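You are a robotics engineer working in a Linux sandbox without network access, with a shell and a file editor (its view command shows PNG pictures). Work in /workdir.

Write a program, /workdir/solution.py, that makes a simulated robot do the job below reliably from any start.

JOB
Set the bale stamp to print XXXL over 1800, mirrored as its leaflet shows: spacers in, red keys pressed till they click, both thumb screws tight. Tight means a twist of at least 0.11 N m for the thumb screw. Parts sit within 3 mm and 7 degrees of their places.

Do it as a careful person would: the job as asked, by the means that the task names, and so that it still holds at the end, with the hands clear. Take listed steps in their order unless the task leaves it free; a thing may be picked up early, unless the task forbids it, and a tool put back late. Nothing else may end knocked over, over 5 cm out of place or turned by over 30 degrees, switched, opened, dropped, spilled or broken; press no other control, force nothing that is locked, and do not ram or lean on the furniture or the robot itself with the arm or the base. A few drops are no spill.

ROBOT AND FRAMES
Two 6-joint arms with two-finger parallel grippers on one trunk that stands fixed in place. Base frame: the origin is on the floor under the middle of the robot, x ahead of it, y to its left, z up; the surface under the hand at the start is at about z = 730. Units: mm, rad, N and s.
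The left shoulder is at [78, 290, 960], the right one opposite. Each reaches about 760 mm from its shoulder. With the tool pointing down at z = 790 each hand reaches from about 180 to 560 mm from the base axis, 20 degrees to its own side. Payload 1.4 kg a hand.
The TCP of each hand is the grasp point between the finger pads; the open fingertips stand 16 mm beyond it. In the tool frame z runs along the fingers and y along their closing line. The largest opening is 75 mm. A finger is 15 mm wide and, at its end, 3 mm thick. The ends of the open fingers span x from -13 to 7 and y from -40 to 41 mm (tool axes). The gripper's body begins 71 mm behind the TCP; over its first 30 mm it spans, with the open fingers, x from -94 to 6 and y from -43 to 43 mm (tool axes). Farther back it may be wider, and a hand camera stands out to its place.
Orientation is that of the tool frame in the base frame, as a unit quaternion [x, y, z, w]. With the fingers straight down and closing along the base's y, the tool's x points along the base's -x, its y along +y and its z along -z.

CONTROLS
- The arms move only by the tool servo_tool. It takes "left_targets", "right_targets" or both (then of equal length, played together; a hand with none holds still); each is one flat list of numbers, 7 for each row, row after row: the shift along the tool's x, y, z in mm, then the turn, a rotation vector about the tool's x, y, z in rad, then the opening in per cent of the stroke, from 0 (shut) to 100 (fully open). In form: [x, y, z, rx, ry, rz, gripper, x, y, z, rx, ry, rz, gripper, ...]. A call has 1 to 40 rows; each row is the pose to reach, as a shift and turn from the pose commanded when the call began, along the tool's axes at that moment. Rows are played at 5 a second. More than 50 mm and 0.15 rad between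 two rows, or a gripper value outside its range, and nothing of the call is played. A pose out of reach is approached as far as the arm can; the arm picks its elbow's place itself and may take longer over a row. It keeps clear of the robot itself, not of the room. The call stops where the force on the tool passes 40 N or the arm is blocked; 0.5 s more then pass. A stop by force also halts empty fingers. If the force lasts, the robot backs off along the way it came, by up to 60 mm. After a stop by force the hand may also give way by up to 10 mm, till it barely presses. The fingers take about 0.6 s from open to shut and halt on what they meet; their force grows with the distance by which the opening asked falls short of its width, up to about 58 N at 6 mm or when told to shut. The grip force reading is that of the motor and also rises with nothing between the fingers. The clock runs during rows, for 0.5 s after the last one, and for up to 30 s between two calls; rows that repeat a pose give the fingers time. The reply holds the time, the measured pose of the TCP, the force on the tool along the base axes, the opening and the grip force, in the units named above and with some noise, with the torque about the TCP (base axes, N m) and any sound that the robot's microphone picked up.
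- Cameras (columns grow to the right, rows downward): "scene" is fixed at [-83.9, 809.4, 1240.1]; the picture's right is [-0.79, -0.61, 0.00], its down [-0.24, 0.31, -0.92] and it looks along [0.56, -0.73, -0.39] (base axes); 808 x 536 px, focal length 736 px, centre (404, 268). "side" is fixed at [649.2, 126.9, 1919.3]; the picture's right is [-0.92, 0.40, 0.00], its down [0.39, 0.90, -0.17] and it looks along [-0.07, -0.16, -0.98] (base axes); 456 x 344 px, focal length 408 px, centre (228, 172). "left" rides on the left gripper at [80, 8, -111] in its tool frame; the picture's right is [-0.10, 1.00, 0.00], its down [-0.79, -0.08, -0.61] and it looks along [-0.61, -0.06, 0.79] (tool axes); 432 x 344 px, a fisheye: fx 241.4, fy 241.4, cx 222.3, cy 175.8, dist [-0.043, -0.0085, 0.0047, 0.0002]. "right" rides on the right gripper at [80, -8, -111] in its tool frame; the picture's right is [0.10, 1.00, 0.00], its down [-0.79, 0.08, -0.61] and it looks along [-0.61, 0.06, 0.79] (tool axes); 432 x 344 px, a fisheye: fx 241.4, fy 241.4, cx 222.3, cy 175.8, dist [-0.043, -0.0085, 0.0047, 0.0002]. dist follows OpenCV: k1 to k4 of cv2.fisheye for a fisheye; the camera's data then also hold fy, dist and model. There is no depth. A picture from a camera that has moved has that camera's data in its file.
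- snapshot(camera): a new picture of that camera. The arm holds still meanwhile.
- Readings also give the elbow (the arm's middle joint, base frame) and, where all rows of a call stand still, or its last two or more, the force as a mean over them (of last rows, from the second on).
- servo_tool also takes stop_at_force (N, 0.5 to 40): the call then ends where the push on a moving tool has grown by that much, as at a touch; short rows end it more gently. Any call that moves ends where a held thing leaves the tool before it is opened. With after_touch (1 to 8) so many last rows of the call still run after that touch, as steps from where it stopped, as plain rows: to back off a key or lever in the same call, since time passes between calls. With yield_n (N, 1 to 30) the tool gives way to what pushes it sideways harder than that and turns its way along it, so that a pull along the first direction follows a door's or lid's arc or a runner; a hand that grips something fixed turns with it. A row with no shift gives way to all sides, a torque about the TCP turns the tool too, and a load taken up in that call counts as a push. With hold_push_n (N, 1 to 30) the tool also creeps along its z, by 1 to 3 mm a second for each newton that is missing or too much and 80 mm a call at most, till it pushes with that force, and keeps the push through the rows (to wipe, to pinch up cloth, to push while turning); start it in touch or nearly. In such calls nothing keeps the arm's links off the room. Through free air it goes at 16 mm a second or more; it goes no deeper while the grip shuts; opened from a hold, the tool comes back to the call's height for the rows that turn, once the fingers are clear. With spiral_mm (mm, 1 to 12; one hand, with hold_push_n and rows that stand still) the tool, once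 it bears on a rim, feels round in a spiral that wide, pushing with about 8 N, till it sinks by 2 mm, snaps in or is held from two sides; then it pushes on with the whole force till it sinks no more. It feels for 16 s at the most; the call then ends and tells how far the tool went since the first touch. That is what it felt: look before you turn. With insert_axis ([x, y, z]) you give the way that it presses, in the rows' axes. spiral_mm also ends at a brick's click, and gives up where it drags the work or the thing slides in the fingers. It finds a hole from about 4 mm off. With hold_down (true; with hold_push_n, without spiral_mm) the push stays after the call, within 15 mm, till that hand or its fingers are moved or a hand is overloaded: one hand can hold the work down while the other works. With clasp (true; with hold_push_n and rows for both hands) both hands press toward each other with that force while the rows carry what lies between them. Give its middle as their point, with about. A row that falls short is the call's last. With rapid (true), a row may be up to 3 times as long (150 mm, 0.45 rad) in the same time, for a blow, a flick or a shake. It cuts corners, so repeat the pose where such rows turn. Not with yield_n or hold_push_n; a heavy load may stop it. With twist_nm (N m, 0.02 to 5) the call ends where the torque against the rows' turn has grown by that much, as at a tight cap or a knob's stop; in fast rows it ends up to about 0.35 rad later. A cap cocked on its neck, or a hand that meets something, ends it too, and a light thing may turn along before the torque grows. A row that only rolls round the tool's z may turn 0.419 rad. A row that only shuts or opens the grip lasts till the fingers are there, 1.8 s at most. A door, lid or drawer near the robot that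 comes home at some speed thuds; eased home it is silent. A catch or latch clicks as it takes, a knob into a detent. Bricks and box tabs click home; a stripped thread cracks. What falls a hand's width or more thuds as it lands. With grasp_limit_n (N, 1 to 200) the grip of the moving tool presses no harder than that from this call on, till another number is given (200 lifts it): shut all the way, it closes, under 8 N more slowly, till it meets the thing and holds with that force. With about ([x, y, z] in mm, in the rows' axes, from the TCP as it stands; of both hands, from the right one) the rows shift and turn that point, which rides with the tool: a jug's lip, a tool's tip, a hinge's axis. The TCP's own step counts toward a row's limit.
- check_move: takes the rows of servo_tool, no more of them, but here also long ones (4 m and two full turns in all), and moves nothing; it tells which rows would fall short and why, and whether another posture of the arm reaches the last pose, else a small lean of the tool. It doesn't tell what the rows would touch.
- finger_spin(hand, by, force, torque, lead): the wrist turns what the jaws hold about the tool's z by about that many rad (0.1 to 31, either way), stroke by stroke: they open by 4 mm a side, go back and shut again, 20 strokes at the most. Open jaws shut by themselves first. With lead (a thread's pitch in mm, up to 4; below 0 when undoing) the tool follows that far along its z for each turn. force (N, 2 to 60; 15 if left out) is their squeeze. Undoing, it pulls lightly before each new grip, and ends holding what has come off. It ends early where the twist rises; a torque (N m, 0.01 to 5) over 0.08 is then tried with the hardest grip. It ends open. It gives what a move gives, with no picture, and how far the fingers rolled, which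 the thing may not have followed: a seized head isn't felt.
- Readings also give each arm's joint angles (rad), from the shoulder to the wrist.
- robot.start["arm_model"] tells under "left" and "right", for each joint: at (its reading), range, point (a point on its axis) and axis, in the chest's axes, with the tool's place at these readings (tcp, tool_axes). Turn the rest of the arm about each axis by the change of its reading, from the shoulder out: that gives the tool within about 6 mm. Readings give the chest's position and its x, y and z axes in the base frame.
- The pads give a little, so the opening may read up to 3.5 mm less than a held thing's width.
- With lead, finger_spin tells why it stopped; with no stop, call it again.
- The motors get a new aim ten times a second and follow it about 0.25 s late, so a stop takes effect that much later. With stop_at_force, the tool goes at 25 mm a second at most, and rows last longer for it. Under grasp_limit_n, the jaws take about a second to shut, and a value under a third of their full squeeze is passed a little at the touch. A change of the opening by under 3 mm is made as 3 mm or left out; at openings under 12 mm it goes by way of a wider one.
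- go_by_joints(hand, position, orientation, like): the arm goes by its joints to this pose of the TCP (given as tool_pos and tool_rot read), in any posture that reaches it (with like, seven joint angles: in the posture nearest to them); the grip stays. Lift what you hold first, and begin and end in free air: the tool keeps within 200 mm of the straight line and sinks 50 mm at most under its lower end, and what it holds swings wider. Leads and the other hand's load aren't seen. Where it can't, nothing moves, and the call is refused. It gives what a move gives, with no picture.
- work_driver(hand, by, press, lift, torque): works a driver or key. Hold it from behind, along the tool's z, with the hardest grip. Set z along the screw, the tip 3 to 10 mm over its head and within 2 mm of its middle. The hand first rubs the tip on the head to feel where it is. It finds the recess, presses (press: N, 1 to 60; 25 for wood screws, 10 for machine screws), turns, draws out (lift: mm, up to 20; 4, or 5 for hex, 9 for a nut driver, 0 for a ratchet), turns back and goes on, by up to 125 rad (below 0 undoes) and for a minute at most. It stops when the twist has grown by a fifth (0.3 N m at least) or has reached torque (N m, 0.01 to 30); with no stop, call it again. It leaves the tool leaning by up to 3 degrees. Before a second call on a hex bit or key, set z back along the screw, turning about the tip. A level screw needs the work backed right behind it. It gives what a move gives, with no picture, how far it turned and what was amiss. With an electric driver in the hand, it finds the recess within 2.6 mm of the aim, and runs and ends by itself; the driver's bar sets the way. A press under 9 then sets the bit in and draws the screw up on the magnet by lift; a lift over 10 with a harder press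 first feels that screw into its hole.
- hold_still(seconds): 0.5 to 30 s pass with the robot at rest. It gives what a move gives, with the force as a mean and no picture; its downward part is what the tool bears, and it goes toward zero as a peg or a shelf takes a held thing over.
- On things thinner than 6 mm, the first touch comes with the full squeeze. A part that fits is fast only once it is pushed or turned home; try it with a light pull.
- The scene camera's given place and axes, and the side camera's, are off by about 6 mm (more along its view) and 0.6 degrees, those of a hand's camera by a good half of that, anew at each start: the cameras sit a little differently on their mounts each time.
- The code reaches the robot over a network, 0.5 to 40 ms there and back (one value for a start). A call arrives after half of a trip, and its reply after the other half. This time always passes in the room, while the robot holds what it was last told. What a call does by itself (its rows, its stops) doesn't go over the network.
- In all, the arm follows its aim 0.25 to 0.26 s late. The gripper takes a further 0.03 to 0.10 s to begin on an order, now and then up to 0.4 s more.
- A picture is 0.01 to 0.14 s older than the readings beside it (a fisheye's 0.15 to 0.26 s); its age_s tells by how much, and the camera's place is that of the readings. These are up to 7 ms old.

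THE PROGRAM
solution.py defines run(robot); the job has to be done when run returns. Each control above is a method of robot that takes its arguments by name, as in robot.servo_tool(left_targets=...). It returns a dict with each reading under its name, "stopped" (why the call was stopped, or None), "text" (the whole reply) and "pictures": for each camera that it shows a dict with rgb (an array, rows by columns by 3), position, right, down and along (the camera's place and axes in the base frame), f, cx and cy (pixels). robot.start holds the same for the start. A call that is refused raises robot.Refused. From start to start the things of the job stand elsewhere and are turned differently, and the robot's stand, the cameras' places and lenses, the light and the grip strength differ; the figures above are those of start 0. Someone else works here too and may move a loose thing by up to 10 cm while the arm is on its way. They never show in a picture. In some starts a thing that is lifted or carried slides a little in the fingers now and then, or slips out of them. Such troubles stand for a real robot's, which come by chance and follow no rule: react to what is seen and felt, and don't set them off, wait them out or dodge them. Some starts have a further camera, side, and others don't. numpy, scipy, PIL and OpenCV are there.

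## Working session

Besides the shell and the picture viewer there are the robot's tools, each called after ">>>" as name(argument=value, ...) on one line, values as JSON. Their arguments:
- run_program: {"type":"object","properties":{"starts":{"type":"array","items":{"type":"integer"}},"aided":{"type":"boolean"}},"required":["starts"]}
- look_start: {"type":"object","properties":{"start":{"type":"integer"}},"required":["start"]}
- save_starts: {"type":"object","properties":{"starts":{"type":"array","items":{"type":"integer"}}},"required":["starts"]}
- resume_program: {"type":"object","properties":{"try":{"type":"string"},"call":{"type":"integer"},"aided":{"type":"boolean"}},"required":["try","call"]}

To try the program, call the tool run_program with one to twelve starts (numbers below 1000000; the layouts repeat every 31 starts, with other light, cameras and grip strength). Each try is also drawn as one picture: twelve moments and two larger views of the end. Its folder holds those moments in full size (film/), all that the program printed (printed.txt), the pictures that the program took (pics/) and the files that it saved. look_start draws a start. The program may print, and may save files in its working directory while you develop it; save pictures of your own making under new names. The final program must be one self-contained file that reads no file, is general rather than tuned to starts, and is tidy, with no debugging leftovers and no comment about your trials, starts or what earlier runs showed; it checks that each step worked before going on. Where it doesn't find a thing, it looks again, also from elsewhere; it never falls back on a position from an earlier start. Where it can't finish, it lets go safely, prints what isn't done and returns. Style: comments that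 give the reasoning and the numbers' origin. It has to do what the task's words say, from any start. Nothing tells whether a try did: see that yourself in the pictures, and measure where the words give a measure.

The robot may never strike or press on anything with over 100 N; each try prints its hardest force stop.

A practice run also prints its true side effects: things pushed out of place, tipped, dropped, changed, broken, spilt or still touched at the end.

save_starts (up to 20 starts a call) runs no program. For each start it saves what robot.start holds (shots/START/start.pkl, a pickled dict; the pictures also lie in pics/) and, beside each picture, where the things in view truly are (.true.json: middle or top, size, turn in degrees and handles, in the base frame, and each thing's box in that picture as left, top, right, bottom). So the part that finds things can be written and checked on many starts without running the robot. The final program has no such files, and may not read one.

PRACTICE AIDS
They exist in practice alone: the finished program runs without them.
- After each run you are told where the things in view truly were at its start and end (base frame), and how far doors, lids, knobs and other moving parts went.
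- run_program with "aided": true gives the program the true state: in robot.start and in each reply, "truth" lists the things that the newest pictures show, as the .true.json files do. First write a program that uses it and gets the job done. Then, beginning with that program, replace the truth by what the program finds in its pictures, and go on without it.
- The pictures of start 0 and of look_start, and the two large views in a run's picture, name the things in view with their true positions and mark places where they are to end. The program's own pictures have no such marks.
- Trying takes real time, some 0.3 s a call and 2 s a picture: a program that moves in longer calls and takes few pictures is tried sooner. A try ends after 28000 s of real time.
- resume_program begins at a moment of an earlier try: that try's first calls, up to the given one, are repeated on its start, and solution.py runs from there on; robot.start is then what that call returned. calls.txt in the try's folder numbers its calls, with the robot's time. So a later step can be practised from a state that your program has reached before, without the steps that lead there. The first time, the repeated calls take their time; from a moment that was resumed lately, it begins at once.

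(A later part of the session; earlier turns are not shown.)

```bash
cd /workdir && ls && wc -l src/*.py && cat mk.sh && cat src/x_dev.py
```

```text
boards.pkl
cal20.pkl
cal22.pkl
dev.py
dry.py
ed.py
fit0.pkl
fit0.py
fit1.py
fit2.py
glyphs.pkl
inhand.py
kin0.py
lg.sh
lint.py
lv.py
mk.sh
mont.py
out.txt
ov.py
pics
plansim.py
resurvey.py
rows.py
runs
shots
solution.py
src
start0
t1.py
t10.py
t11.py
t12.py
t13.py
t14.py
t15.py
t16.py
t17.py
t18.py
t19.py
t2.py
t20.py
t21.py
t22.py
t3.py
t4.py
t5.py
t6.py
t7.py
t8.py
t9.py
tr.py
v
   181 src/a_geom.py
   207 src/b_view.py
    71 src/c_hand.py
   148 src/d_bench.py
   348 src/e_parts.py
   209 src/f_arm.py
    67 src/g_room.py
   295 src/h_bench.py
   201 src/i_plan.py
    81 src/j_drag.py
   393 src/k_job.py
    22 src/x2.py
    17 src/x3.py
    18 src/x4.py
    18 src/x5.py
    11 src/x6.py
    13 src/x7.py
    84 src/x_base.py
    71 src/x_dev.py
  2455 total
#!/bin/bash
# builds solution.py from the library and an experiment
cd /workdir; cat src/[a-w]_*.py "$@" > solution.py
import pickle,time,traceback
np.set_printoptions(precision=2,suppress=True,linewidth=200)
LOG=[];OUT=open('out.txt','w')
SH={'figure eight type':'8','figure nought type':'0','figure one type':'1','figure seven type':'7','letter l type':'L','letter m type':'M','letter x type':'X','locking key':'key','spacer block':'spacer','thumb screw':'screw'}
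def say(*a):
    print(*a,file=OUT,flush=True)
    if a[0] in('TROUBLE','undone'): print(len(LOG),*a)
class S: calls=0
class Spy:
    def __init__(s,r): s.r=r
    def __getattr__(s,k): return getattr(s.r,k)
    def snapshot(s,camera):
        S.calls+=1;S.last=s.r.snapshot(camera=camera);return S.last
    def go_by_joints(s,**k):
        S.calls+=1;return s.r.go_by_joints(**k)
    def servo_tool(s,**k):
        S.calls+=1;r=s.r.servo_tool(**k)
        if r['stopped'] or r.get('heard'): say('EVENT',r['time_s'],r['stopped'],r.get('heard'))
        return r
def rep(A,tag):
    r=A.reply;h=A.hand
    say(' ',tag,h[0],r['time_s'],'at',A.tool[:3,3],'F',r[h+'_contact_force'],'M',r[h+'_ft_torque'],'w',A.width)
def peek(B,A):
    r=B.robot.snapshot(camera=A.hand)
    if not r.get('truth'): return
    s=[t for t in r['truth'] if t['name']=='thumb screw'];W=pose(np.round(B.board[:3,3]/5)*5,rz(np.round(yaw_of(B.board)/(45*DEG))*45*DEG))
    if s: say('    peek',(A.tool@A.held)[:3,3],[(t['centre'],t['tilt']) for t in s if t['centre'][2]>762])
_look=Bench.look
def look(B,A,*a,**k):
    S.B=B;C=A.expected_camera(A.q)[0];v=_look(B,A,*a,**k);tag=[f.name for f in traceback.extract_stack()[:-1] if not f.name.startswith(('look','close_up'))][-1]
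    LOG.append(dict(cam=A.hand,pic=S.last['pictures'][A.hand],q=A.q,width=A.width,truth=S.last.get('truth'),C=v.C,H=B.holder,tag=tag,mount=A.mount(),tool=A.tool,W=B.board,
        held=(A.part.kind,A.held.copy()) if A.part else None,parts=[(p.kind,p.T.copy(),p.seat) for p in B.lying()],slab=B.slab()))
    say('  look',v.number,A.hand[0],tag,gap(C@inv(A.mount()),v.C@inv(A.mount()))[:3],'%.2f %.2f'%(v.board_share,v.holder_share),None if B.holder is None else gap(np.eye(4),B.holder)[[0,1,5]]*[1,1,1/DEG],'STALE'*int(B.stale and tag!='tour'))
    return v
Bench.look=look
_land=Arm.land
def land(A,T,height=12.0,way=None,free=True,**k):
    off=_land(A,T,height,way,free,**k);tag=[f.name for f in traceback.extract_stack()[:-1] if f.name!='go'][-1]
    if norm(off)>3: say('    land',A.hand[0],tag,'h%.0f'%height,'off',off.round(1),'lag',(1e3*(A.q-A.goal-A.lead)).round().astype(int),A.reply[A.hand+'_contact_force'],A.q)
    return off
Arm.land=land
_survey=Bench.survey
def survey(B):
    _survey(B);say('survey',' '.join('%s%s(%.0f,%.0f)%.2f'%(p.kind,'' if p.T[2,2]>.9 else '^',*p.place[:2],p.score) for p in B.parts if p.seat is None),'seated',sorted(p.seat for p in B.parts if p.seat is not None))
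Bench.survey=survey
import copy,os
_step=Job.step;STATES=[]
def step(B):
    for A in B.arms: A.reply={k:v for k,v in A.reply.items() if k!='pictures'}
    STATES.append((S.calls,copy.deepcopy(B.__dict__,{id(B.robot):0,id(B.fixed):B.fixed})));say('step at call',S.calls);return _step(B)
Job.step=step
def plain(o):
    if isinstance(o,(Arm,Part,HeightMap)): return ('@',type(o).__name__,plain(o.__dict__))
    if isinstance(o,dict): return {k:plain(v) for k,v in o.items()}
    if isinstance(o,list): return [plain(v) for v in o]
    return o
def revive(o,robot):
    if isinstance(o,tuple) and len(o)==3 and isinstance(o[0],str) and o[0]=='@':
        x=object.__new__(globals()[o[1]]);x.__dict__=revive(o[2],robot);return x
    if isinstance(o,dict): return {k:robot if k=='robot' else revive(v,robot) for k,v in o.items()}
    if isinstance(o,list): return [revive(v,robot) for v in o]
    return o
def resume(run,call):
    def init(B,robot):
        B.__dict__=revive(dict(pickle.load(open(f'/workdir/runs/{run}/states.pkl','rb')))[call],robot);S.calls=call
    Job.__init__=init
_run=run
def run(robot):
    t0=time.time()
    try: _run(Spy(robot))
    finally: pickle.dump([(c,plain(d)) for c,d in STATES],open('states.pkl','wb'));pickle.dump(LOG,open('log.pkl','wb'));print(round(time.time()-t0),round(time.process_time()))
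```

```bash
cd /workdir && cat src/k_job.py
```

```text
# ======================================================================================
# The job
# ======================================================================================

def seats():
    """Each part's kind and pose in the holder, in the leaflet's order: the upper row's types,
    the lower row's, the spacers, the keys and the screws."""
    blocks = []
    for row, y in zip(ROWS, ROW_Y):
        x = CHANNEL_HALF[0]
        for kind in row:
            width, _, height = SHAPES[kind].size
            blocks.append(Slot(kind, pose([x - width / 2, y, PLATE_TOP + height / 2])))
            x -= width
    blocks.sort(key=lambda slot: {"spacer": 1, "key": 2}.get(slot.kind, 0))
    return blocks + [Slot("screw", pose([x, 0, SCREW_ENTERED])) for x in BOSS_X]


SEATS = seats()
PAD_GIVE = 1.1  # the opening reads this much less than a held block's width
HOVER = 40.0  # from this high over a grip, the camera sees the part between the fingers


class Job(Bench):
    def __init__(self, robot):
        super().__init__(robot)
        self.drags_left = 3

    def slot(self, seat):
        return Slot(SEATS[seat].kind, self.holder @ SEATS[seat].T)

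    def seated(self, seat):
        return next((part for part in self.parts if part.seat == seat), None)

    def loose(self):
        return [part for part in self.parts if part.seat is None and part.kind not in BYSTANDERS]

    def undone(self):
        """The seats that are empty, or whose key or screw is not fast yet."""
        return [seat for seat, (kind, _) in enumerate(SEATS)
                if not self.seated(seat) or (kind in ("key", "screw") and not self.seated(seat).fast)]

    def step(self):
        """Does the next thing that the state of the bench calls for."""
        if self.stale:
            self.recover()
            return self.survey()
        for part in self.loose():
            if self.on_holder(part.place) and self.put_aside(part, holder_boxes(self.holder)):
                return None
        if self.drags_left:
            return self.bring_holder()
        seat = self.undone()[0]
        part = self.seated(seat)
        if part is None:
            return self.fill(seat)
        return self.press(part) if part.kind == "key" else self.tighten(part)

    # ---- Choosing what to move ----

    def fill(self, seat):
        """Makes one transfer toward filling the seat."""
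        slot = self.slot(seat)
        parts = [part for part in self.loose() if part.kind == slot.kind]
        if not parts and slot.kind in TYPE_WIDTH:
            parts = [part for part in self.loose() if part.kind in ("wide", "narrow")]
        if not parts:
            raise Trouble(f"no loose {slot.kind} was found")
        plans = []
        for part in parts:
            heights = self.obstacles(part)
            transfer = plan_transfer(self.arms, part, slot, heights, heights if part.doubtful else None)
            plans += [(transfer, part)] if transfer else []
        if plans:
            return self.transfer(*min(plans, key=lambda plan: plan[0].cost), seat)
        for other in sorted(self.loose(), key=lambda other: norm(other.place - parts[0].place))[1:4]:
            if norm(other.place - parts[0].place) < 90 and self.put_aside(other, [(parts[0].T, (120, 120, 120))]):
                return None
        raise Trouble(f"the {slot.kind} cannot be gripped where it lies")

    def put_aside(self, part, boxes, holder=None):
        """Moves a part out of the boxes, if it can be gripped, to where it is handy for later."""
        keep_off = HeightMap()
        for box in boxes:
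            keep_off.add(*box)
        seat = next((seat for seat in SEATS if seat.kind == part.kind), SEATS[0])
        slot = Slot(seat.kind, (self.holder if holder is None else holder) @ seat.T)
        transfer = plan_transfer(self.arms, part, slot, self.obstacles(part), keep_off)
        if transfer:
            self.transfer(transfer, part, None)
        return transfer is not None

    def bring_holder(self):
        fixed = [part for part in self.parts if part.kind in BYSTANDERS]
        way, in_the_way = plan_drag(self.arms, self.holder, fixed, self.loose())
        say("drag", gap(way[0], way[-1]), [p.kind for p in in_the_way])  # DEV
        if len(way) == 1:
            self.drags_left = 0
        elif not in_the_way:
            self.drag(way)
        elif not any(self.put_aside(part, [box for T in way for box in holder_boxes(T)[:2]], way[-1])
                     for part in in_the_way):
            raise Trouble("the holder's way cannot be cleared")

    # ---- Handling ----

    def drag(self, way):
        """Slides the holder over the board through the poses of the way."""
        _, arm, tool, opening, width = drag_grip(self.arms, way, self.obstacles(holder=False))
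        self.drags_left -= 1
        if arm is None:
            raise Trouble("the holder cannot be gripped")
        self.go(arm, raised(self.holder @ tool, HOVER), opening=opening)
        self.check_holder(self.look(arm))
        if abs(self.close_on(arm, self.holder @ tool) - width) > 3:
            raise Trouble("the fingers did not close on the holder")
        tool = inv(self.holder) @ arm.tool
        way = [self.holder, *way[1:]]
        arm.glide([nudged(A, gap(A, B) * k / 5) @ tool for A, B in zip(way, way[1:]) for k in range(1, 6)])
        rep(arm, "dragged")  # DEV
        arm.glide([arm.tool] * 2)  # takes the strain off, so that the hand does not spring on
        self.put_holder(slid(self.holder, gap(self.holder, arm.tool @ inv(tool))[[0, 1, 5]]))
        self.let_go(arm, opening)
        self.check_holder(self.look(arm, 6))
        if norm(gap(self.holder, way[-1]) * [1, 1, 1, 0, 0, 100]) < 15:
            self.drags_left = 0

    def check_holder(self, view):
        if view.holder_share < 0.4:
            self.locate(view, 10)
        if view.holder_share < 0.4:
            raise Trouble("the holder is not where it was")
        return view

    def close_on(self, arm, tool):
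        """Comes down to the tool pose and shuts the fingers. Returns the width that they hold."""
        if self.stale:
            raise Trouble("a part has been moved")
        if arm.land(tool, 28, free=False)[2] > 4.5 or not arm.exact:
            raise Trouble("the fingers came down on something")
        arm.grip(0, 5)
        rep(arm, "shut")  # DEV
        return arm.width + PAD_GIVE

    def let_go(self, arm, opening):
        """Opens the fingers and rises to where the camera sees what they have left."""
        arm.relax()
        arm.part = None
        arm.grip(opening, 4)
        self.go(arm, raised(arm.tool, HOVER))

    def transfer(self, transfer, part, seat):
        arm = transfer.grip.arm
        say("transfer", part.kind, part.place, part.T[:3, 2], arm.hand, "%.2f" % transfer.cost, transfer.final, "tilt %.0f" % (-np.arcsin(transfer.grip.tool[2, 0]) / DEG), transfer.goal[:3, 3], transfer.goal[:3, 2])  # DEV
        goal = inv(self.holder) @ transfer.goal
        if not self.take(part, transfer.grip):
            self.unload(arm)
        elif not transfer.final:
            self.put_down(arm, transfer.goal)
        elif part.kind == "screw":
            self.set_screw(arm, goal, seat)
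        else:
            self.set_block(arm, goal, seat)

    def take(self, part, grip):
        """Looks at the part from just above the grip, and grips it where it then is. Returns
        whether it is held as planned."""
        arm, planned = grip.arm, inv(grip.tool) @ part.T
        self.go(arm, raised(grip.tool, HOVER), opening=grip.opening)
        T, score = part.refitted([self.look(arm)], self.boxes(part))
        say("refit", gap(part.T, T), "%.2f" % score)  # DEV
        if score < GLIMPSED:
            raise Trouble(f"the {part.kind} is not where it was")
        part.T = pose(T[:3, 3], part.T[:3, :3]) if part.shape.round and abs(T[2, 2]) > 0.95 else T
        width = self.close_on(arm, part.T @ inv(planned))
        held = between_pads(part, inv(arm.tool) @ part.T, width)
        if held is None:
            raise Trouble(f"the fingers did not close on the {part.kind} as it was seen")
        arm.part, arm.held = part, held
        return norm(gap(planned, held)[3:]) < 8 * DEG

    def carry(self, arm, T):
        """Takes the held part to the pose T in free air. Returns a view, by which it also finds
        how the part has slid between the pads; that shows only across the line of sight."""
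        self.go(arm, T @ inv(arm.held))
        view = self.look(arm)
        across = unit(np.cross(arm.held[:3, 3] - arm.mount()[:3, 3], [0, 1, 0]))
        slides = np.arange(-7, 7.1, 0.25)
        poses = np.array([shifted(arm.held, slide * across) for slide in slides])
        scores = rating([view], arm.part.shape, arm.tool @ poses, []) - 0.012 * np.abs(slides)
        say("in hand [%.2f %.2f %.2f]" % (slides[scores.argmax()], scores[28], scores.max()))  # DEV
        arm.held = poses[scores.argmax()]
        return view

    def put_down(self, arm, goal):
        part = arm.part
        self.carry(arm, raised(goal, 30))
        arm.land(raised(goal, 0.7) @ inv(arm.held), 25, free=False)
        rep(arm, "down")  # DEV
        part.T = settled(part.shape, arm.tool @ arm.held)
        self.let_go(arm, arm.width + 14)
        view = self.look(arm)
        T, part.score = part.refitted([view], self.boxes(part))
        say("put", gap(part.T, T), "%.2f" % part.score)  # DEV
        part.T = T
        if part.score < GLIMPSED:
            raise Trouble(f"the {part.kind} did not come to rest as it was put down")
        self.study(part, [view])

    def unload(self, arm):
        """Puts the held part down on a free spot nearby, as level as the hand can tilt it."""
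        spots, costs = parking_costs([arm], self.obstacles(), HeightMap())
        slants = np.arccos(np.abs((PINCHINGS[0] @ arm.held)[:, 2, :3]).max(1).clip(0, 1))
        cost = costs[0] + norm(spots - arm.tool[:3, 3], axis=1)[:, None, None] / 1000 + 3 * slants
        s, h, t = np.unravel_index(cost.argmin(), cost.shape)
        self.put_down(arm, resting(arm.part.shape, (PINCHINGS[h, t] @ arm.held)[:3, :3], spots[s], 0))

    def set_block(self, arm, goal, seat):
        """Lowers the block short of its neighbour and slides it up to that, which also presses
        any gap in the row shut. A key has no such room in the channel, so it slides up while
        it is still over the wall."""
        part, depth = arm.part, WALL_TOP - PLATE_TOP
        back, level = (-12, depth + 4) if part.kind == "key" else (-7, 2)

        def at(x, z):
            return self.holder @ shifted(goal, [x, 0, z]) @ inv(arm.held)

        def off():
            return gap(goal, inv(self.holder) @ arm.tool @ arm.held)[:3]

        arm.sounds.clear()
        for _ in range(3):
            self.check_holder(self.carry(arm, at(back, 29) @ arm.held))
            arm.land(at(back, level), 27 - level, free=False)
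            rep(arm, "in %s" % off())  # DEV
            if off()[2] > level + 4.5:
                continue
            # Sideways the hand gives 3 mm a newton, so it is aimed beyond its place until the
            # readings, which lead it by the gears' play, are 1.5 mm past it.
            beyond = 3
            arm.glide([at(x, level) for x in np.linspace(back, beyond, 6)[1:]])
            while off()[0] < 1.5 and beyond < 12:
                beyond += 3
                arm.glide([at(beyond - 1.5, level), at(beyond, level)])
            rep(arm, "slid %s %d" % (off(), beyond))  # DEV
            arm.glide([at(beyond, z) for z in np.arange(level - 2, -0.1, -2)])
            rep(arm, "down %s" % off())  # DEV
            if off()[2] < depth - 3.5:
                break
        else:
            raise Trouble(f"the {part.kind} did not go into its channel")
        part.T, part.seat, part.fast = self.holder @ goal, seat, "snap" in arm.sounds
        self.let_go(arm, 32)
        views = [self.check_holder(self.look(arm))]
        if not self.stands(part, views) and not self.stands(part, self.close_up(part.place, UP)):
            self.forget(part)
            raise Trouble(f"the {part.kind} does not stand in its channel")

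    def stands(self, part, views):
        """Whether the views show a block upright in its seat, or up to 8 mm short of it."""
        boxes = self.boxes(part)
        if part.kind in TYPE_WIDTH:
            faces = [self.slot(part.seat).T @ pose([x, 0, 12]) for x in (0, -5)]
            best = max(read_face(views, face, boxes)[0][part.kind, 0] for face in faces)
            say("stands", part.kind, "%.2f" % best)  # DEV
            return best > 0.6
        upright, toppled = (rating(views, part.shape, np.array([
            resting(part.shape, self.holder[:3, :3] @ ry(pitch), part.place + x * self.holder[:3, 0], PLATE_TOP + z)
            for x in np.arange(-8 - 6 * pitch, 3, 0.5) for z in (0, 2, 4)]), boxes).max() for pitch in (0, np.pi / 2))
        say("stands", part.kind, "%.2f %.2f" % (upright, toppled))  # DEV
        return upright > max(toppled - 0.05, 0.25)

    def press(self, key):
        """Presses the key down with the shut fingertips, 3 mm farther each time, till it clicks.

        The arm gives about 1 mm for each 1.3 N, and the click comes at 20 to 30 N. Tilted by
        15 degrees, the hand has its wrist right over the fingertips and does not buckle."""
        top = np.r_[key.place[:2], PLATE_TOP + key.shape.size[2]]
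        tools = np.array([tool_pose(top, heading, tilt * DEG) for tilt in (15, 25, 5) for heading in HEADINGS])
        tools = tools @ pose([-5, 0, -TIP_Z])
        costs = np.array([awkwardness(arm, tools) + 0.1 * (arm is not self.working) for arm in self.arms])
        costs[:, len(HEADINGS):] += 0.3
        a, k = np.unravel_index(costs.argmin(), costs.shape)
        arm, tool = self.arms[a], inv(self.holder) @ tools[k]
        self.go(arm, raised(tools[k], 20), opening=0)
        self.check_holder(self.look(arm))
        arm.sounds.clear()
        arm.land(raised(self.holder @ tool, 5), free=False)
        for depth in range(5, 40, 3):
            arm.play([arm.joints_for(raised(self.holder @ tool, rest - depth)) + arm.lead for rest in (2, 1, 0, 0)])
            key.fast = "snap" in arm.sounds
            if key.fast or not arm.exact or arm.reply[f"{arm.hand}_contact_force"][2] > 34:
                break
        rep(arm, "press %d" % depth)  # DEV
        self.go(arm, raised(self.holder @ tool, HOVER))
        if not key.fast:
            raise Trouble("a key did not click")

    def set_screw(self, arm, goal, seat):
        """Dabs the screw's tip on the boss until it sinks into the hole, by 3.3 mm to where the
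        thread begins. The head hides the tip, which is in doubt mostly along the pads."""
        screw = arm.part
        for dabs in ([(0, 0), (0, 0), (1.5, 0), (-1.5, 0), (0, 1.5), (0, -1.5)],
                     [(0, 0), (3, 0), (-3, 0), (1.5, 1.5), (-1.5, -1.5), (1.5, -1.5), (-1.5, 1.5), (0, 3), (0, -3)]):
            self.check_holder(self.carry(arm, raised(self.holder @ goal, 18)))
            tool = self.holder @ goal @ inv(arm.held)
            for ahead, aside in dabs:
                tried = shifted(tool, ahead * np.cross(tool[:3, 1], UP) + aside * tool[:3, 1] - 1.5 * UP)
                arm.land(raised(tried, 7), free=False); peek(self, arm)  # DEV
                off = arm.land(tried, free=False)
                rep(arm, "screw in %s" % off); peek(self, arm)  # DEV
                if off[2] < 3:
                    screw.T, screw.seat = self.holder @ goal, seat
                    self.let_go(arm, 38)
                    score = screw.refitted([self.look(arm)], self.boxes(screw), TUMBLING / 3)[1]
                    say("screw stands %.2f" % score)  # DEV
                    if score < GLIMPSED:
                        self.forget(screw)
                        raise Trouble("a screw did not stay in its hole")
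                    return
        raise Trouble("a screw did not go into its hole")

    def tighten(self, screw):
        """Turns the screw in, stroke by stroke, until two strokes in a row show it tight."""
        def at(heading):
            return tool_pose(screw.place + HEAD_GRIP * UP, heading)

        tools, heights = np.array([at(heading) for heading in HEADINGS]), self.obstacles(screw)
        runs = [longest_run((arm.ease(tools) > 0.03) & (arm.ease(raised(tools, 30)) > 0)
                            & (heights.headroom(raised(tools, -6), hand_points(arm.hand, 38, 2)) > 0))
                for arm in self.arms]
        (first, count), arm = max(zip(runs, self.arms), key=lambda pair: pair[0][1])
        sweep = min((count - 1) // 2 * 2, 12) * HEADINGS[1]
        start = (first + (count - 1) / 2) * HEADINGS[1] + sweep / 2
        say("tighten", arm.hand, start / DEG, sweep / DEG)  # DEV
        if sweep <= 0:
            raise Trouble("a screw is out of reach")
        self.go(arm, raised(at(start), 16), opening=38)
        turned, stops = 0.0, 0
        while turned < 9 * 2 * np.pi:
            self.check_holder(self.look(arm))
            arm.land(at(start), free=False)
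            arm.grip(0, 4)
            if not 21 < arm.width < 25.5:
                raise Trouble("the fingers did not close on the screw's head")
            near_home = screw.place[2] < SCREW_HOME + 1.2
            angles = np.linspace(0, sweep, int(sweep / (0.06 if near_home else 0.13)) + 2)[1:]
            free = arm.glide([raised(at(start - a), -a / (2 * np.pi)) for a in angles], twist_nm=0.25)
            stroke = sweep / 2 + wrapped(start - sweep / 2 - yaw_of(arm.tool) - np.pi)
            rep(arm, "stroke %.0f %s" % (stroke / DEG, (1e3 * (arm.q - arm.goal)).round()))  # DEV
            turned += stroke
            stops = 0 if free else 1 + stops * (stroke < 40 * DEG)
            screw.T[2, 3] = max(screw.place[2] - stroke / (2 * np.pi), SCREW_HOME)
            if stops > 1:
                say("tight after %.2f" % (turned / 2 / np.pi))  # DEV
                screw.fast = True
                self.let_go(arm, 38)
                self.check_holder(self.look(arm, 5))
                return
            arm.relax()
            arm.grip(38, 3)
            if free:
                back = [arm.joints_for(raised(at(start - a), 22)) for a in np.linspace(sweep, 0, int(sweep / 0.13) + 2)]
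                arm.land(raised(at(start), 14), 8, way=back)
            else:
                self.go(arm, raised(at(start), 16))
        raise Trouble("a screw did not get tight")

    def recover(self):
        """After a trouble: frees the hand, putting down what it holds."""
        arm = self.working
        if arm and arm.part:
            self.unload(arm)
        elif arm and arm.opening == 0 and arm.width > 3:
            self.let_go(arm, arm.width + 10)


def run(robot):
    job, troubles = Job(robot), 0
    for _ in range(90):
        if not job.undone() or troubles > 4:
            break
        try:
            job.step()
        except Trouble as trouble:
            say("TROUBLE", trouble)  # DEV
            troubles += 1
            job.stale = True
    for arm in job.arms:
        job.park(arm)
    say("undone", job.undone())  # DEV
```

```bash
cd /workdir && cat src/f_arm.py src/g_room.py
```

```text
# ======================================================================================
# An arm, calibrated by its own camera. All poses here are true poses in the board's frame.
# ======================================================================================

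class Trouble(Exception):
    """A step that did not work out; the caller may look again and retry."""


def tool_pose(position, heading, tilt=0.0):
    """A pose with a level closing line. heading is the way that the camera looks, and tilt
    swings the fingertips from straight down toward it."""
    return pose(position, rz(heading) @ ry(np.pi - tilt))


# What may be wrong with the readings: where the arm's root is (6), the joints' zeros (6),
# how much three joints sag under the arm's weight (3) and the camera's mount (6).
ERROR_SIGMA = np.r_[20, 20, 4, 0.008, 0.02, 0.03, [0.05] * 6, 0.008, 0.006, 0.005, MOUNT_SIGMA]
SAG = np.array([0.007, 0.017, 0.008])  # rad at full leverage, the mean of several calibrations
POSE_SCATTER = np.diag([0.5, 0.5, 0.5, 0.002, 0.002, 0.002]) ** 2  # what that model leaves over

# Friction leaves each joint up to 0.01 rad short of its aim, on the side that it came from.
# So a landing first wags the wrist by more than that and then comes in slowly; the shortfall
# is then nearly the same each time (LANDING_LAG, +-0.7 mm at the tool) and is aimed off for.
WAG = np.array([0.0, 0.0, 0.0, 0.025, 0.025, 0.025])
LANDING_LAG = np.array([0.0, -0.005, -0.001, 0.009, 0.007, 0.008])
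FRICTION = np.array([0.001, 0.005, 0.003, 0.009, 0.007, 0.008])  # each joint's lag in slow motion
ROW_MM, ROW_RAD = 40.0, 0.135  # a little under what servo_tool takes between two rows


class Arm:
    def __init__(self, robot, hand, board):
        self.robot, self.hand = robot, hand
        self.root = inv(board) @ pose(ARM_ROOT[hand])
        self.errors, self.doubt = np.zeros(21), np.eye(21)  # in units of ERROR_SIGMA
        self.sightings, self.fingers = {}, (np.zeros(6), np.zeros((6, 6)))
        self.local = np.eye(4)  # what the last view showed beyond the model, good near that pose
        self.lag = LANDING_LAG.copy()
        self.sounds = []
        self.read(robot.start)
        self.aim, self.exact = None, False  # the commanded pose in the base frame
        self.goal, self.lead = self.q, np.zeros(6)  # the readings wanted, and the aim beyond them
        self.opening = STROKE
        self.part, self.held = None, None  # what is in the fingers, and its pose in the tool frame

    # ---- The model of the readings' errors ----

    def base(self, errors):
        own = nudged(np.eye(4), errors[:6] * ERROR_SIGMA[:6])
        return self.root @ own @ pose(-ARM_ROOT[self.hand])

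    @staticmethod
    def offsets(q, errors):
        e = errors * ERROR_SIGMA
        shoulder, pitch, lean = (SAG + e[12:15]) * [np.sin(q[1]), np.sin(q[1:4].sum()), np.cos(q[4])]
        return e[6:12] + [0, shoulder, 0, pitch, lean, 0]

    def tool_at(self, q, errors=None):
        errors = self.errors if errors is None else errors
        return self.base(errors) @ forward(self.hand, q + self.offsets(q, errors))

    def mount(self, errors=None):
        return nudged(MOUNT[self.hand], (self.errors if errors is None else errors)[15:] * MOUNT_SIGMA)

    def camera_at(self, q, errors):
        return self.tool_at(q, errors) @ self.mount(errors)

    @property
    def tool(self):
        return self.local @ self.tool_at(self.q)

    def expected_camera(self, q):
        """The camera's pose by the readings q, and its covariance."""
        C = self.camera_at(q, self.errors)
        J = slopes(lambda e: gap(C, self.camera_at(q, e)), self.errors)
        return C, J @ self.doubt @ J.T + POSE_SCATTER

    def learn(self, view):
        """Refits the errors to the located views: the first ones, which are far apart, and
        the latest ones, which are near the present work."""
        information = inv(inv(view.information + 1e-6 * np.eye(6)) + POSE_SCATTER)
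        self.sightings[view.number] = (view.q, view.C, np.linalg.cholesky(information).T)
        sightings = list(self.sightings.values())
        del sightings[10:-14]

        def residual(e):
            return np.concatenate([W @ gap(self.camera_at(q, e), C) for q, C, W in sightings]
                                  + [self.fingers[1] @ (e[15:] - self.fingers[0])])

        if len(sightings) < 8:
            self.errors, _ = solve(residual, self.errors, 2, robust=100)
        self.errors, information = solve(residual, self.errors, 2, robust=4)
        self.doubt = inv(information + np.eye(21))
        self.local = view.C @ inv(self.camera_at(view.q, self.errors))

    def joints_for(self, T):
        """The readings at which the tool truly is at T."""
        q = inverse(self.hand, inv(self.local @ self.base(self.errors)) @ T)
        return q - self.offsets(q - self.offsets(q, self.errors), self.errors)

    def ease(self, T):
        """How far (rad) poses keep the joints from their ends; below 0 they are out of reach.

        Within 0.3 rad of a straight elbow the arm no longer follows small steps.
        """
        q = inverse(self.hand, inv(self.base(self.errors)) @ T)
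        bend = q[..., 2] - ELBOW_STRAIGHT
        q = q - (self.errors * ERROR_SIGMA)[6:12]
        room = np.minimum(q - JOINT_LOW, JOINT_HIGH - q).min(-1)
        return np.minimum(room - 0.07, np.minimum(bend, q[..., 2] - ELBOW_STRAIGHT) - 0.3)

    # ---- Moving ----

    def read(self, reply):
        self.reply = reply
        self.q = np.delete(reply[f"{self.hand}_joint angles"], 2)
        self.width = reply[f"{self.hand}_gripper_width"]
        if reply.get("heard"):
            self.sounds.append(reply["heard"])

    def synchronise(self):
        """Makes the commanded pose known exactly, as the rows count from it. In free air only."""
        aim = forward(self.hand, self.q)
        self.read(self.robot.go_by_joints(
            hand=self.hand, position=aim[:3, 3].tolist(),
            orientation=Rotation.from_matrix(aim[:3, :3]).as_quat().tolist(),
            like=np.insert(self.q, 2, 0).tolist()))
        self.aim, self.exact = aim, True

    def play(self, joints, opening=None, **options):
        """Plays rows of joint readings, with rows put in where a step is too long."""
        if opening is not None:
            self.opening = min(opening, STROKE)
        aims, last = [], inverse(self.hand, self.aim)
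        for q in joints:
            step = gap(forward(self.hand, last), forward(self.hand, q))
            count = int(max(norm(step[:3]) / ROW_MM, norm(step[3:]) / ROW_RAD)) + 1
            aims += [forward(self.hand, p) for p in np.linspace(last, q, count + 1)[1:]]
            last = q
        while aims:
            rows, start = [], inv(self.aim)
            # A call ends before its turn nears pi, where a rotation vector flips.
            while aims and len(rows) < 40 and not (rows and norm(rows[-1][3:6]) > 2.8):
                self.aim = aims.pop(0)
                rows.append(np.r_[gap(np.eye(4), start @ self.aim), 100 * self.opening / STROKE])
            self.read(self.robot.servo_tool(
                **{f"{self.hand}_targets": np.ravel(rows).tolist()}, **options))
            if self.reply["stopped"]:
                self.aim, self.exact, aims = forward(self.hand, self.q), False, []
        if self.part and (self.width < 8 or "left the tool" in str(self.reply["stopped"])):
            self.part = None
            raise Trouble("a part slipped out of the fingers")
        return not self.reply["stopped"]

    def line(self, A, B, step=25.0):
        """Joint readings along the straight way from pose A (left out) to pose B."""
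        way = gap(A, B)
        count = int(max(norm(way[:3]) / step, norm(way[3:]) / 0.12)) + 1
        return [self.joints_for(nudged(A, way * k / count)) for k in range(1, count + 1)]

    def swing(self, A, B):
        """Joint readings from A to B, easing in and out, never lower than the straight line."""
        first, last = self.joints_for(A), self.joints_for(B)
        count = int(max(norm(gap(A, B)[:3]) / 30, np.abs(last - first).max() / 0.13)) + 1
        joints = []
        for share in np.arange(1, count + 1) / count:
            share -= 0.08 * np.sin(2 * np.pi * share)
            q = first + (last - first) * share
            here = self.local @ self.tool_at(q)
            dip = np.interp(share, (0, 1), (A[2, 3], B[2, 3])) - here[2, 3]
            raised = shifted(here, max(dip, 0) * UP)
            joints.append(self.joints_for(raised) if self.ease(raised) > 0 else q)
        return joints

    def move(self, T, step=25.0, **options):
        """Goes straight to T, to within the 2 or 3 mm that friction leaves."""
        joints = self.line(self.tool, T, step)
        return self.play(joints + joints[-1:], **options)

    def land(self, T, height=12.0, way=None, free=True, **options):
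        """Comes down on T from that height, to about a millimetre, after the rows of way.

        A landing in free air also teaches the lag. Returns by how much the tool is off."""
        top, low = shifted(T, height * UP), shifted(T, min(height, 12) * UP)
        wagged = pose(top[:3, 3], (self.local @ self.tool_at(self.joints_for(top) + WAG))[:3, :3])
        joints = (self.line(self.tool, top) if way is None else way)[:-1]
        joints += [self.joints_for(nudged(wagged, gap(wagged, top) * k)) for k in (0, 0, 0.5, 1)]
        joints += self.line(top, low, 8) if height > 12 else []
        joints += [self.joints_for(shifted(T, h * UP)) for h in (9, 6, 4, 2, 0, 0) if h < height]
        self.goal, self.lead = joints[-1], -self.lag
        if self.play([q + self.lead for q in joints], **options) and free:
            self.lag += 0.15 * np.clip(self.q - joints[-1], -0.015, 0.015)
        return self.tool[:3, 3] - T[:3, 3]

    def glide(self, poses, **options):
        """Goes on from a landing through closely spaced poses, aiming off for the friction."""
        joints = []
        for q in map(self.joints_for, poses):
            self.goal, self.lead = q, np.clip(self.lead + 2 * (q - self.goal), -FRICTION, FRICTION)
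            joints.append(q + self.lead)
        return self.play(joints + joints[-1:], **options)

    def relax(self):
        """Aims the joints at where they are, or the hand would spring on as the fingers open."""
        self.play([self.q] * 2)

    def grip(self, opening, rows=3, **options):
        return self.play([inverse(self.hand, self.aim)] * rows, opening, **options)


# ======================================================================================
# What is in the way: a map of heights over the board's plane. Hands come and go
# vertically, so a pose that is clear has a clear approach too.
# ======================================================================================

CELL, MAP_HALF = 2.0, np.array([700.0, 600.0])
# The slab that the arms stand on, in the base frame: measured in scene pictures, plus 8 mm.
SLAB = (pose([0, 0, 823]), (2 * 180, 2 * 440, 2 * 40))


class HeightMap:
    def __init__(self, z=None):
        self.z = np.full((2 * MAP_HALF[::-1] / CELL).astype(int), TABLE_Z, np.float32) if z is None else z

    def copy(self):
        return HeightMap(self.z.copy())

    @staticmethod
    def cells(points):
        return (np.asarray(points)[..., :2] + MAP_HALF) / CELL

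    def add(self, T, size):
        """Raises the map under a box to the box's top."""
        corners = apply(T, CORNERS * size)
        hull = cv2.convexHull(np.round(self.cells(corners) * 16).astype(np.int32))
        under = cv2.fillConvexPoly(np.zeros(self.z.shape, np.uint8), hull, 1, shift=4) > 0
        self.z[under] = np.maximum(self.z[under], corners[:, 2].max())
        return self

    def at(self, points):
        i = np.clip(self.cells(points) + 0.5, 0, np.array(self.z.shape[::-1]) - 1).astype(int)
        return self.z[i[..., 1], i[..., 0]]

    def headroom(self, poses, points):
        """For each of the poses (..., 4, 4), how far its lowest point stays above the map."""
        placed = points @ np.swapaxes(poses[..., :3, :3], -1, -2) + poses[..., None, :3, 3]
        return (placed[..., 2] - self.at(placed)).min(-1)


def clutter(views, boxes):
    """The heights of the board and of the things around it, apart from the boxes.

    A point is taken as solid if most views show neither board, table nor wood there, and
    if the same holds for all points under it."""
    step = 4
    ground = level_points(*(np.arange(-half, half, step) + (step - CELL) / 2 for half in MAP_HALF))
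    beyond = box_distance(ground, *BOARD_BOX)
    near = (beyond < 130) & (ground[..., 1] > -BOARD_HALF[1])
    points = ground[near] + np.arange(step, 64, step)[:, None, None] * UP
    points[..., 2] += TABLE_Z * ~on_board(points)
    solid = count = np.zeros(points.shape[:2])
    for view in views:
        known = np.any([view.outline(apply(T, CORNERS * size)) for T, size in boxes], 0)
        free = view.free & ~grown(known, 3)
        odd = np.clip(1 - view.materials["bare"] - view.materials["wood"], 0, 1)
        pixels, weight = view.project(points), ramp(norm(points - view.C[:3, 3], axis=-1), 600, 330)
        solid, count = solid + weight * sample(odd * free, pixels), count + weight * sample(free, pixels)
    height = np.zeros(near.shape, np.float32)
    height[near] = step * np.cumprod(solid > 0.5 * count + 0.3, 0).sum(0)
    # Pale tops are carved away, so a thing counts as 10 mm higher than its highest part nearby.
    height = grown(grown(height > 0, -1), 1) * (cv2.dilate(height, np.ones((9, 9))) + 10)
    # Farther out than the views reach, leaflets and tubs stand on the table.
    height = np.maximum(height, np.clip(beyond - 100, 0, 130) * ramp(ground[..., 1], -200, 200))
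    height += TABLE_Z * ~on_board(ground, -1)
    return HeightMap(np.kron(height, np.ones((round(step / CELL),) * 2)).astype(np.float32))
```

```bash
cd /workdir && cat src/h_bench.py
```

```text
# ======================================================================================
# Looking and getting about
# ======================================================================================

HEADINGS = np.arange(24) * 15 * DEG
TRAVEL_Z = 75.0  # a carried part then passes 10 mm over a screw that stands in the holder
STOCK = {"wood": 12, "slate": 2, "red": 2, "brass": 2}
BYSTANDERS = ("7", "M", "stand")  # no part of the job; they stay where they are
CONVINCING = 0.45  # true parts rate 0.5 to 0.75; pieces of other things rate less
GLIMPSED = 0.38  # the same for a single view, in which the fingers may hide some edges


class Bench:
    """The robot's two arms and all that they have seen."""

    def __init__(self, robot):
        self.robot = robot
        views = [View(p) for name, p in robot.start["pictures"].items() if name != "side"]
        self.board, _ = find_board(views, 740)
        self.arms = [Arm(robot, hand, self.board) for hand in SIDE]
        self.holder, self.parts, self.working = None, [], None
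        self.fixed = HeightMap().add(*BOARD_BOX)
        self.pictures = 0
        self.tours = 0
        self.stale = True  # whether things may lie otherwise than self.parts says

    # ---- What is in the way ----

    def lying(self, *without):
        return [part for part in self.parts
                if part not in without and all(part is not arm.part for arm in self.arms)]

    def slab(self):
        arm = self.working or self.arms[0]
        return arm.base(arm.errors) @ SLAB[0], SLAB[1]

    def boxes(self, *without, holder=True):
        """Boxes around all that can hide a part or be in a hand's way."""
        boxes = [BOARD_BOX, self.slab()] + [part.box for part in self.lying(*without)]
        return boxes + (holder_boxes(self.holder) if holder and self.holder is not None else [])

    def obstacles(self, *without, holder=True):
        heights = self.fixed.copy()
        for box in self.boxes(*without, holder=holder):
            heights.add(*box)
        return heights

    def bare_heights(self):
        return functools.reduce(lambda heights, box: heights.add(*box), self.boxes(), HeightMap())

    # ---- Getting about ----

    def way(self, arm, T):
        """Joint readings for a way up, across and down to T, as low as is clear of things."""
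        if not arm.exact:
            if arm.tool[2, 3] < TRAVEL_Z - 10:
                arm.move(raised(arm.tool, TRAVEL_Z - arm.tool[2, 3]))
            arm.synchronise()
        start, points, heights = arm.tool, hand_points(arm.hand, arm.opening, 6), self.obstacles()
        if arm.part:
            points = np.vstack([points, apply(arm.held, CORNERS * (arm.part.shape.size + 6))])
        for level in TRAVEL_Z + np.array([0, 35, 70, 105]):
            A, B = (raised(P, max(level - P[2, 3], 0)) for P in (start, T))
            across = arm.swing(A, B)
            if heights.headroom(np.array([arm.tool_at(q) for q in across]), points).min() > 0:
                break
        return arm.line(start, A, 15) + across + (arm.line(B, T) if B[2, 3] > T[2, 3] else [])

    def park(self, arm):
        """Takes the hand up and out to its own side."""
        arm.local = np.eye(4)
        arm.play(self.way(arm, inv(self.board) @ tool_pose([340, -380 * SIDE[arm.hand], 900], 0)))

    def go(self, arm, T, **options):
        """Takes the tool to a pose in free air, with the other arm out of its way."""
        if self.working is not arm:
            self.park(self.arms[arm is self.arms[0]])
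            self.working = arm
        arm.local = np.eye(4)
        for _ in range(2):
            if norm(arm.land(T, way=self.way(arm, raised(T, 12)), **options)) < 8 and arm.exact:
                return
        raise Trouble(f"the {arm.hand} hand did not get to its place")

    # ---- Looking ----

    def locate(self, view, holder_mm):
        """Finds where the view was taken from and where it shows the holder."""
        view.C, spread = view.arm.expected_camera(view.q)
        holder = fit_camera(view, spread, self.holder, holder_mm, self.boxes(holder=False))
        view.arm.learn(view)
        if view.holder_share > 0.4:
            self.put_holder(holder)
        if holder is not None:
            # The holder's metal has the hue of slate; against it, only darkness tells.
            metal = np.any([view.outline(apply(T, CORNERS * size)) for T, size in holder_boxes(self.holder)], 0)
            view.materials["slate"] = np.minimum(view.materials["slate"],
                                                 1 - grown(metal, 2) * ramp(view.grey, 100, 135))

    def put_holder(self, holder):
        for part in self.parts:
            if part.seat is not None:
                part.T = holder @ inv(self.holder) @ part.T
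        self.holder = holder

    def look(self, arm, holder_mm=2.0):
        """A located view from the arm's camera. Notes if a loose part is gone from its place."""
        view = View(self.robot.snapshot(camera=arm.hand)["pictures"][arm.hand])
        view.arm, view.q, view.opening, view.number = arm, arm.q, arm.width, self.pictures
        self.pictures += 1
        view.free &= ~grown(gripper_mask(view, arm.mount(), arm.width), 2 if arm.sightings else 9)
        beside_fingers = view.free
        if arm.part:
            view.free = view.free & ~grown(view.outline(apply(arm.held, arm.part.shape.corners), arm.mount()), 4)
        self.locate(view, holder_mm)
        for part in self.lying():
            inside = apply(part.T, part.shape.corners[:24] * 0.6)
            if (part.seat is None and norm(view.C[:3, 3] - part.place) < 350
                    and view.sees(inside, self.boxes(part)).all()):
                own, bare, glare = (sample(image, view.project(inside)).mean() for image in (
                    view.materials[part.shape.material], view.materials["bare"], view.glare))
                self.stale |= own < 0.2 and bare - glare > 0.6
                if own < 0.2 and bare - glare > 0.6: say("gone?", part.kind, part.place, own, bare)  # DEV
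        view.free = beside_fingers
        return view

    def viewpoint(self, target, rate, distances, aside=(0.0, -0.6, 0.6), arms=None):
        """The arm and the pose that show the target clear of the fingers and rate best.

        rate takes the camera's places, the headings and the tilts of all candidates."""
        heights, best = self.obstacles(), (-np.inf, None, None)
        turns = list(itertools.product(HEADINGS, np.array([-25, -10, 0, 12, 25, 40, 55]) * DEG))
        heading, tilt = np.array(turns).T[..., None]
        sights = np.array([unit(np.array([-0.28, a, 1])) * d for a in aside for d in distances])
        for arm in arms or self.arms:
            camera = arm.mount()[:3, 3]
            poses = np.repeat([[tool_pose(target, *turn)] for turn in turns], len(sights), 1)
            poses[..., :3, 3] -= np.einsum("tsij,sj->tsi", poses[..., :3, :3], camera + sights)
            eyes = poses[..., :3, :3] @ camera + poses[..., :3, 3]
            score = rate(eyes, heading, tilt) - 0.1 * (arm is not self.working)
            usable = ((np.minimum(arm.ease(poses), arm.ease(raised(poses, 20))) > 0) & (poses[..., 2, 3] > 55)
                      & (ray_box(target, eyes - target, *self.slab()) > 1))
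            poses, score = poses[usable], score[usable]
            score[heights.headroom(poses, hand_points(arm.hand, STROKE, 8)) < 10] = -np.inf
            if len(score) and score.max() > best[0]:
                best = (score.max(), arm, poses[score.argmax()])
        return best[1:]

    def close_up(self, target, direction, heading=None):
        """A list with a near view of the target from about that direction; empty if there is none."""
        def rate(eyes, headings, _):
            turned = 0 if heading is None else np.abs(wrapped(headings - heading, np.pi))
            return unit(eyes - target) @ unit(direction) - norm(eyes - target, axis=-1) / 600 - 0.2 * turned

        arm, T = self.viewpoint(target, rate, (150, 175, 200, 230, 270))
        if arm is None:
            return []
        self.go(arm, T, opening=STROKE)
        return [self.look(arm)]

    def tour(self):
        """Views of the whole board and its margin, each spot from several sides, and from
        other sides than on the last tour."""
        views, flip = [], (-1) ** self.tours
        self.tours += 1
        for arm in sorted(self.arms, key=lambda arm: arm is not self.working):
            s, own = SIDE[arm.hand], []
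            for x, y, turn in ((85, 0, 0), (85, 150, 45), (250, 150, -30), (250, 0, 60),
                               (250, -150, -45), (85, -150, 30)):
                target = np.array([s * x, y, 0.0])
                _, T = self.viewpoint(
                    target, lambda eyes, heading, tilt: -norm(eyes - target, axis=-1) / 150
                    - np.abs(wrapped(heading - (90 + s * flip * turn) * DEG)) - 1.5 * np.abs(tilt),
                    (280, 330, 380), [0], [arm])
                if T is None:
                    continue
                self.go(arm, T, opening=STROKE)
                own.append(self.look(arm))
                if len(arm.sightings) in (1, 5):
                    arm.fingers = match_fingers(arm.hand, own)
            views += own
        return views

    # ---- Taking stock ----

    def survey(self):
        """Finds the holder and all parts afresh; what is known of parts that stayed put is kept."""
        views = self.tour()
        holder = find_holder(views)
        if holder is None:
            raise Trouble("the holder was not found")
        self.put_holder(holder)
        # The first views were located before the arm was calibrated, so all are done again.
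        for holder_mm in (4, 1):
            for view in views:
                self.locate(view, holder_mm)
        for part in [part for part in self.parts if not self.still_there(part, views)]:
            self.forget(part)
        found = self.find_parts(views)
        self.fixed = clutter(views, [part.box for part in self.parts] + holder_boxes(self.holder))
        self.stale = False
        for part in sorted(found, key=lambda part: part.place[0] * -SIDE[self.working.hand]):
            self.study(part, best_views(views, part.place, self.boxes(part)))

    def forget(self, lost):
        """Drops a part from the list. The blocks after it in its row will have to come out."""
        self.parts.remove(lost)
        for part in self.parts:
            x, y, _ = (part.place - lost.place) @ self.holder[:3, :3]
            if lost.seat is not None and not part.shape.round and x < 0 and abs(y) < 5:
                part.seat, part.fast = None, False

    def missing(self, material):
        return STOCK[material] - sum(part.shape.material == material for part in self.parts)

    def on_holder(self, place):
        return min(box_distance(place * [1, 1, 0], *box) for box in holder_boxes(self.holder)) < 5

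    def find_parts(self, views):
        """Adds the parts that the views show besides the known ones, and returns them.

        Clear blobs on the board come first, and the search ends when the stock is complete:
        things beyond the board's margin may look much like a part."""
        found = []
        for _, material, place in find_blobs(views, self.boxes(), self.holder):
            if self.missing(material) > 0 and all(box_distance(place, *part.box) > 2 for part in self.parts):
                part = self.explain(views, material, place)
                if part and all(box_distance(part.place, *other.box) > 4 for other in self.parts):
                    self.parts.append(part)
                    found.append(part)
        return found

    def still_there(self, part, views):
        boxes = self.boxes(part)
        if part.seat is not None:
            top = apply(part.T, part.shape.size * (CORNERS * [0.6, 0.6, 0] + UP / 2))
            share, count = shares(views, top, boxes)
            if share[part.shape.material].mean() < 0.6: say("still", part.kind, share[part.shape.material].mean(), count.mean())  # DEV
            return share[part.shape.material].mean() > 0.25 or count.mean() < 0.5
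        T, score = part.refitted(best_views(views, part.place, boxes), boxes, SLIDING / 2)
        turn = 0 if part.shape.round else gap(part.T, T)[5]
        return score > CONVINCING and norm(gap(part.T, T)[:3]) < 3.5 and abs(turn) < 10 * DEG

    def explain(self, views, material, place):
        """The part that a blob stands for, or None."""
        boxes = self.boxes()
        views = best_views(views, place, boxes)
        if not views:
            return None
        around = place + np.vstack([circle((0, 0, 0), radius, 12) for radius in (3, 7, 14)])
        ground = self.bare_heights().at(around)
        levels = {*np.round(ground[:24]), *[PLATE_TOP] * bool(self.on_holder(place))}
        part = fit_blob(views, material, place, levels, boxes)
        if np.ptp(ground) > 1 or self.on_holder(place):
            part = max(part, fit_leaning(views, material, place, boxes), key=lambda part: part.score)
        # Around a piece of some larger thing, the same material goes on.
        spill = []
        for view in views:
            outline = view.outline(apply(part.T, part.shape.corners))
            spill.append(view.materials[material][grown(outline, 5) & ~grown(outline, 2)].mean())
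        part.score -= 0.3 * np.median(spill)
        if part.kind in ("spacer", "key"):
            part.T = likeliest_top(part)
        return part if part.score > CONVINCING else None

    def study(self, part, views):
        """Looks at a type from more sides until its sign is read, or none is left to look at."""
        boxes, tried = self.boxes(part), []
        while part.kind in ("wide", "narrow") and (faces := read_sign(part, views, boxes)):
            away = unit(off_board(part.place))
            untried = [(correlation > 0.65, face[:3, 2] @ (away + 0.3 * UP), face)
                       for fineness, correlation, face in faces
                       if (fineness < 0.6 or correlation > 0.65) and all(face[:3, 2] @ t < 0.7 for t in tried)]
            if not untried:
                # The sign must be on a face that could not be seen, or else underneath.
                fineness, _, face = min(faces, key=lambda f: f[0] - 0.1 * f[2][:3, 2] @ away)
                R = face[:3, :3] if fineness < 0.35 else max(faces, key=lambda f: f[2][2, 2])[2][:3, :3] @ rx(np.pi)
                turn = max(TURNS[TURNS[:, 0, 0] != 0] if part.kind == "narrow" else TURNS,
                           key=lambda turn: part.T[:3, :3] @ turn[:, 2] @ R[:, 2])
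                part.T = resting(part.shape, part.T[:3, :3] @ turn, part.place, part.foot)
                return
            tried.append(max(untried, key=lambda face: face[:2])[2][:3, 2])
            views = views + self.close_up(part.place, tried[-1] + 0.8 * UP)
            part.T, part.score = part.refitted(views, boxes)
        if part.kind == "0" and part.doubtful and part.T[2, 2] > 0.9:
            stretches = []
            # One view measures the stretch to about 0.06 mm.
            while len(stretches) < 2 or (abs(sum(stretches)) < 0.25 and len(stretches) < 6):
                views = self.close_up(part.place, UP, len(stretches) * 75 * DEG)
                part.T, part.score = part.refitted(views, boxes, SLIDING / 2)
                stretches.append(sum(ring_stretch(view, part.T) for view in views))
            say("ring", np.array(stretches))  # DEV
            part.T, part.doubtful = part.T @ pose(R=rz((sum(stretches) < 0) * np.pi / 2)), False
```

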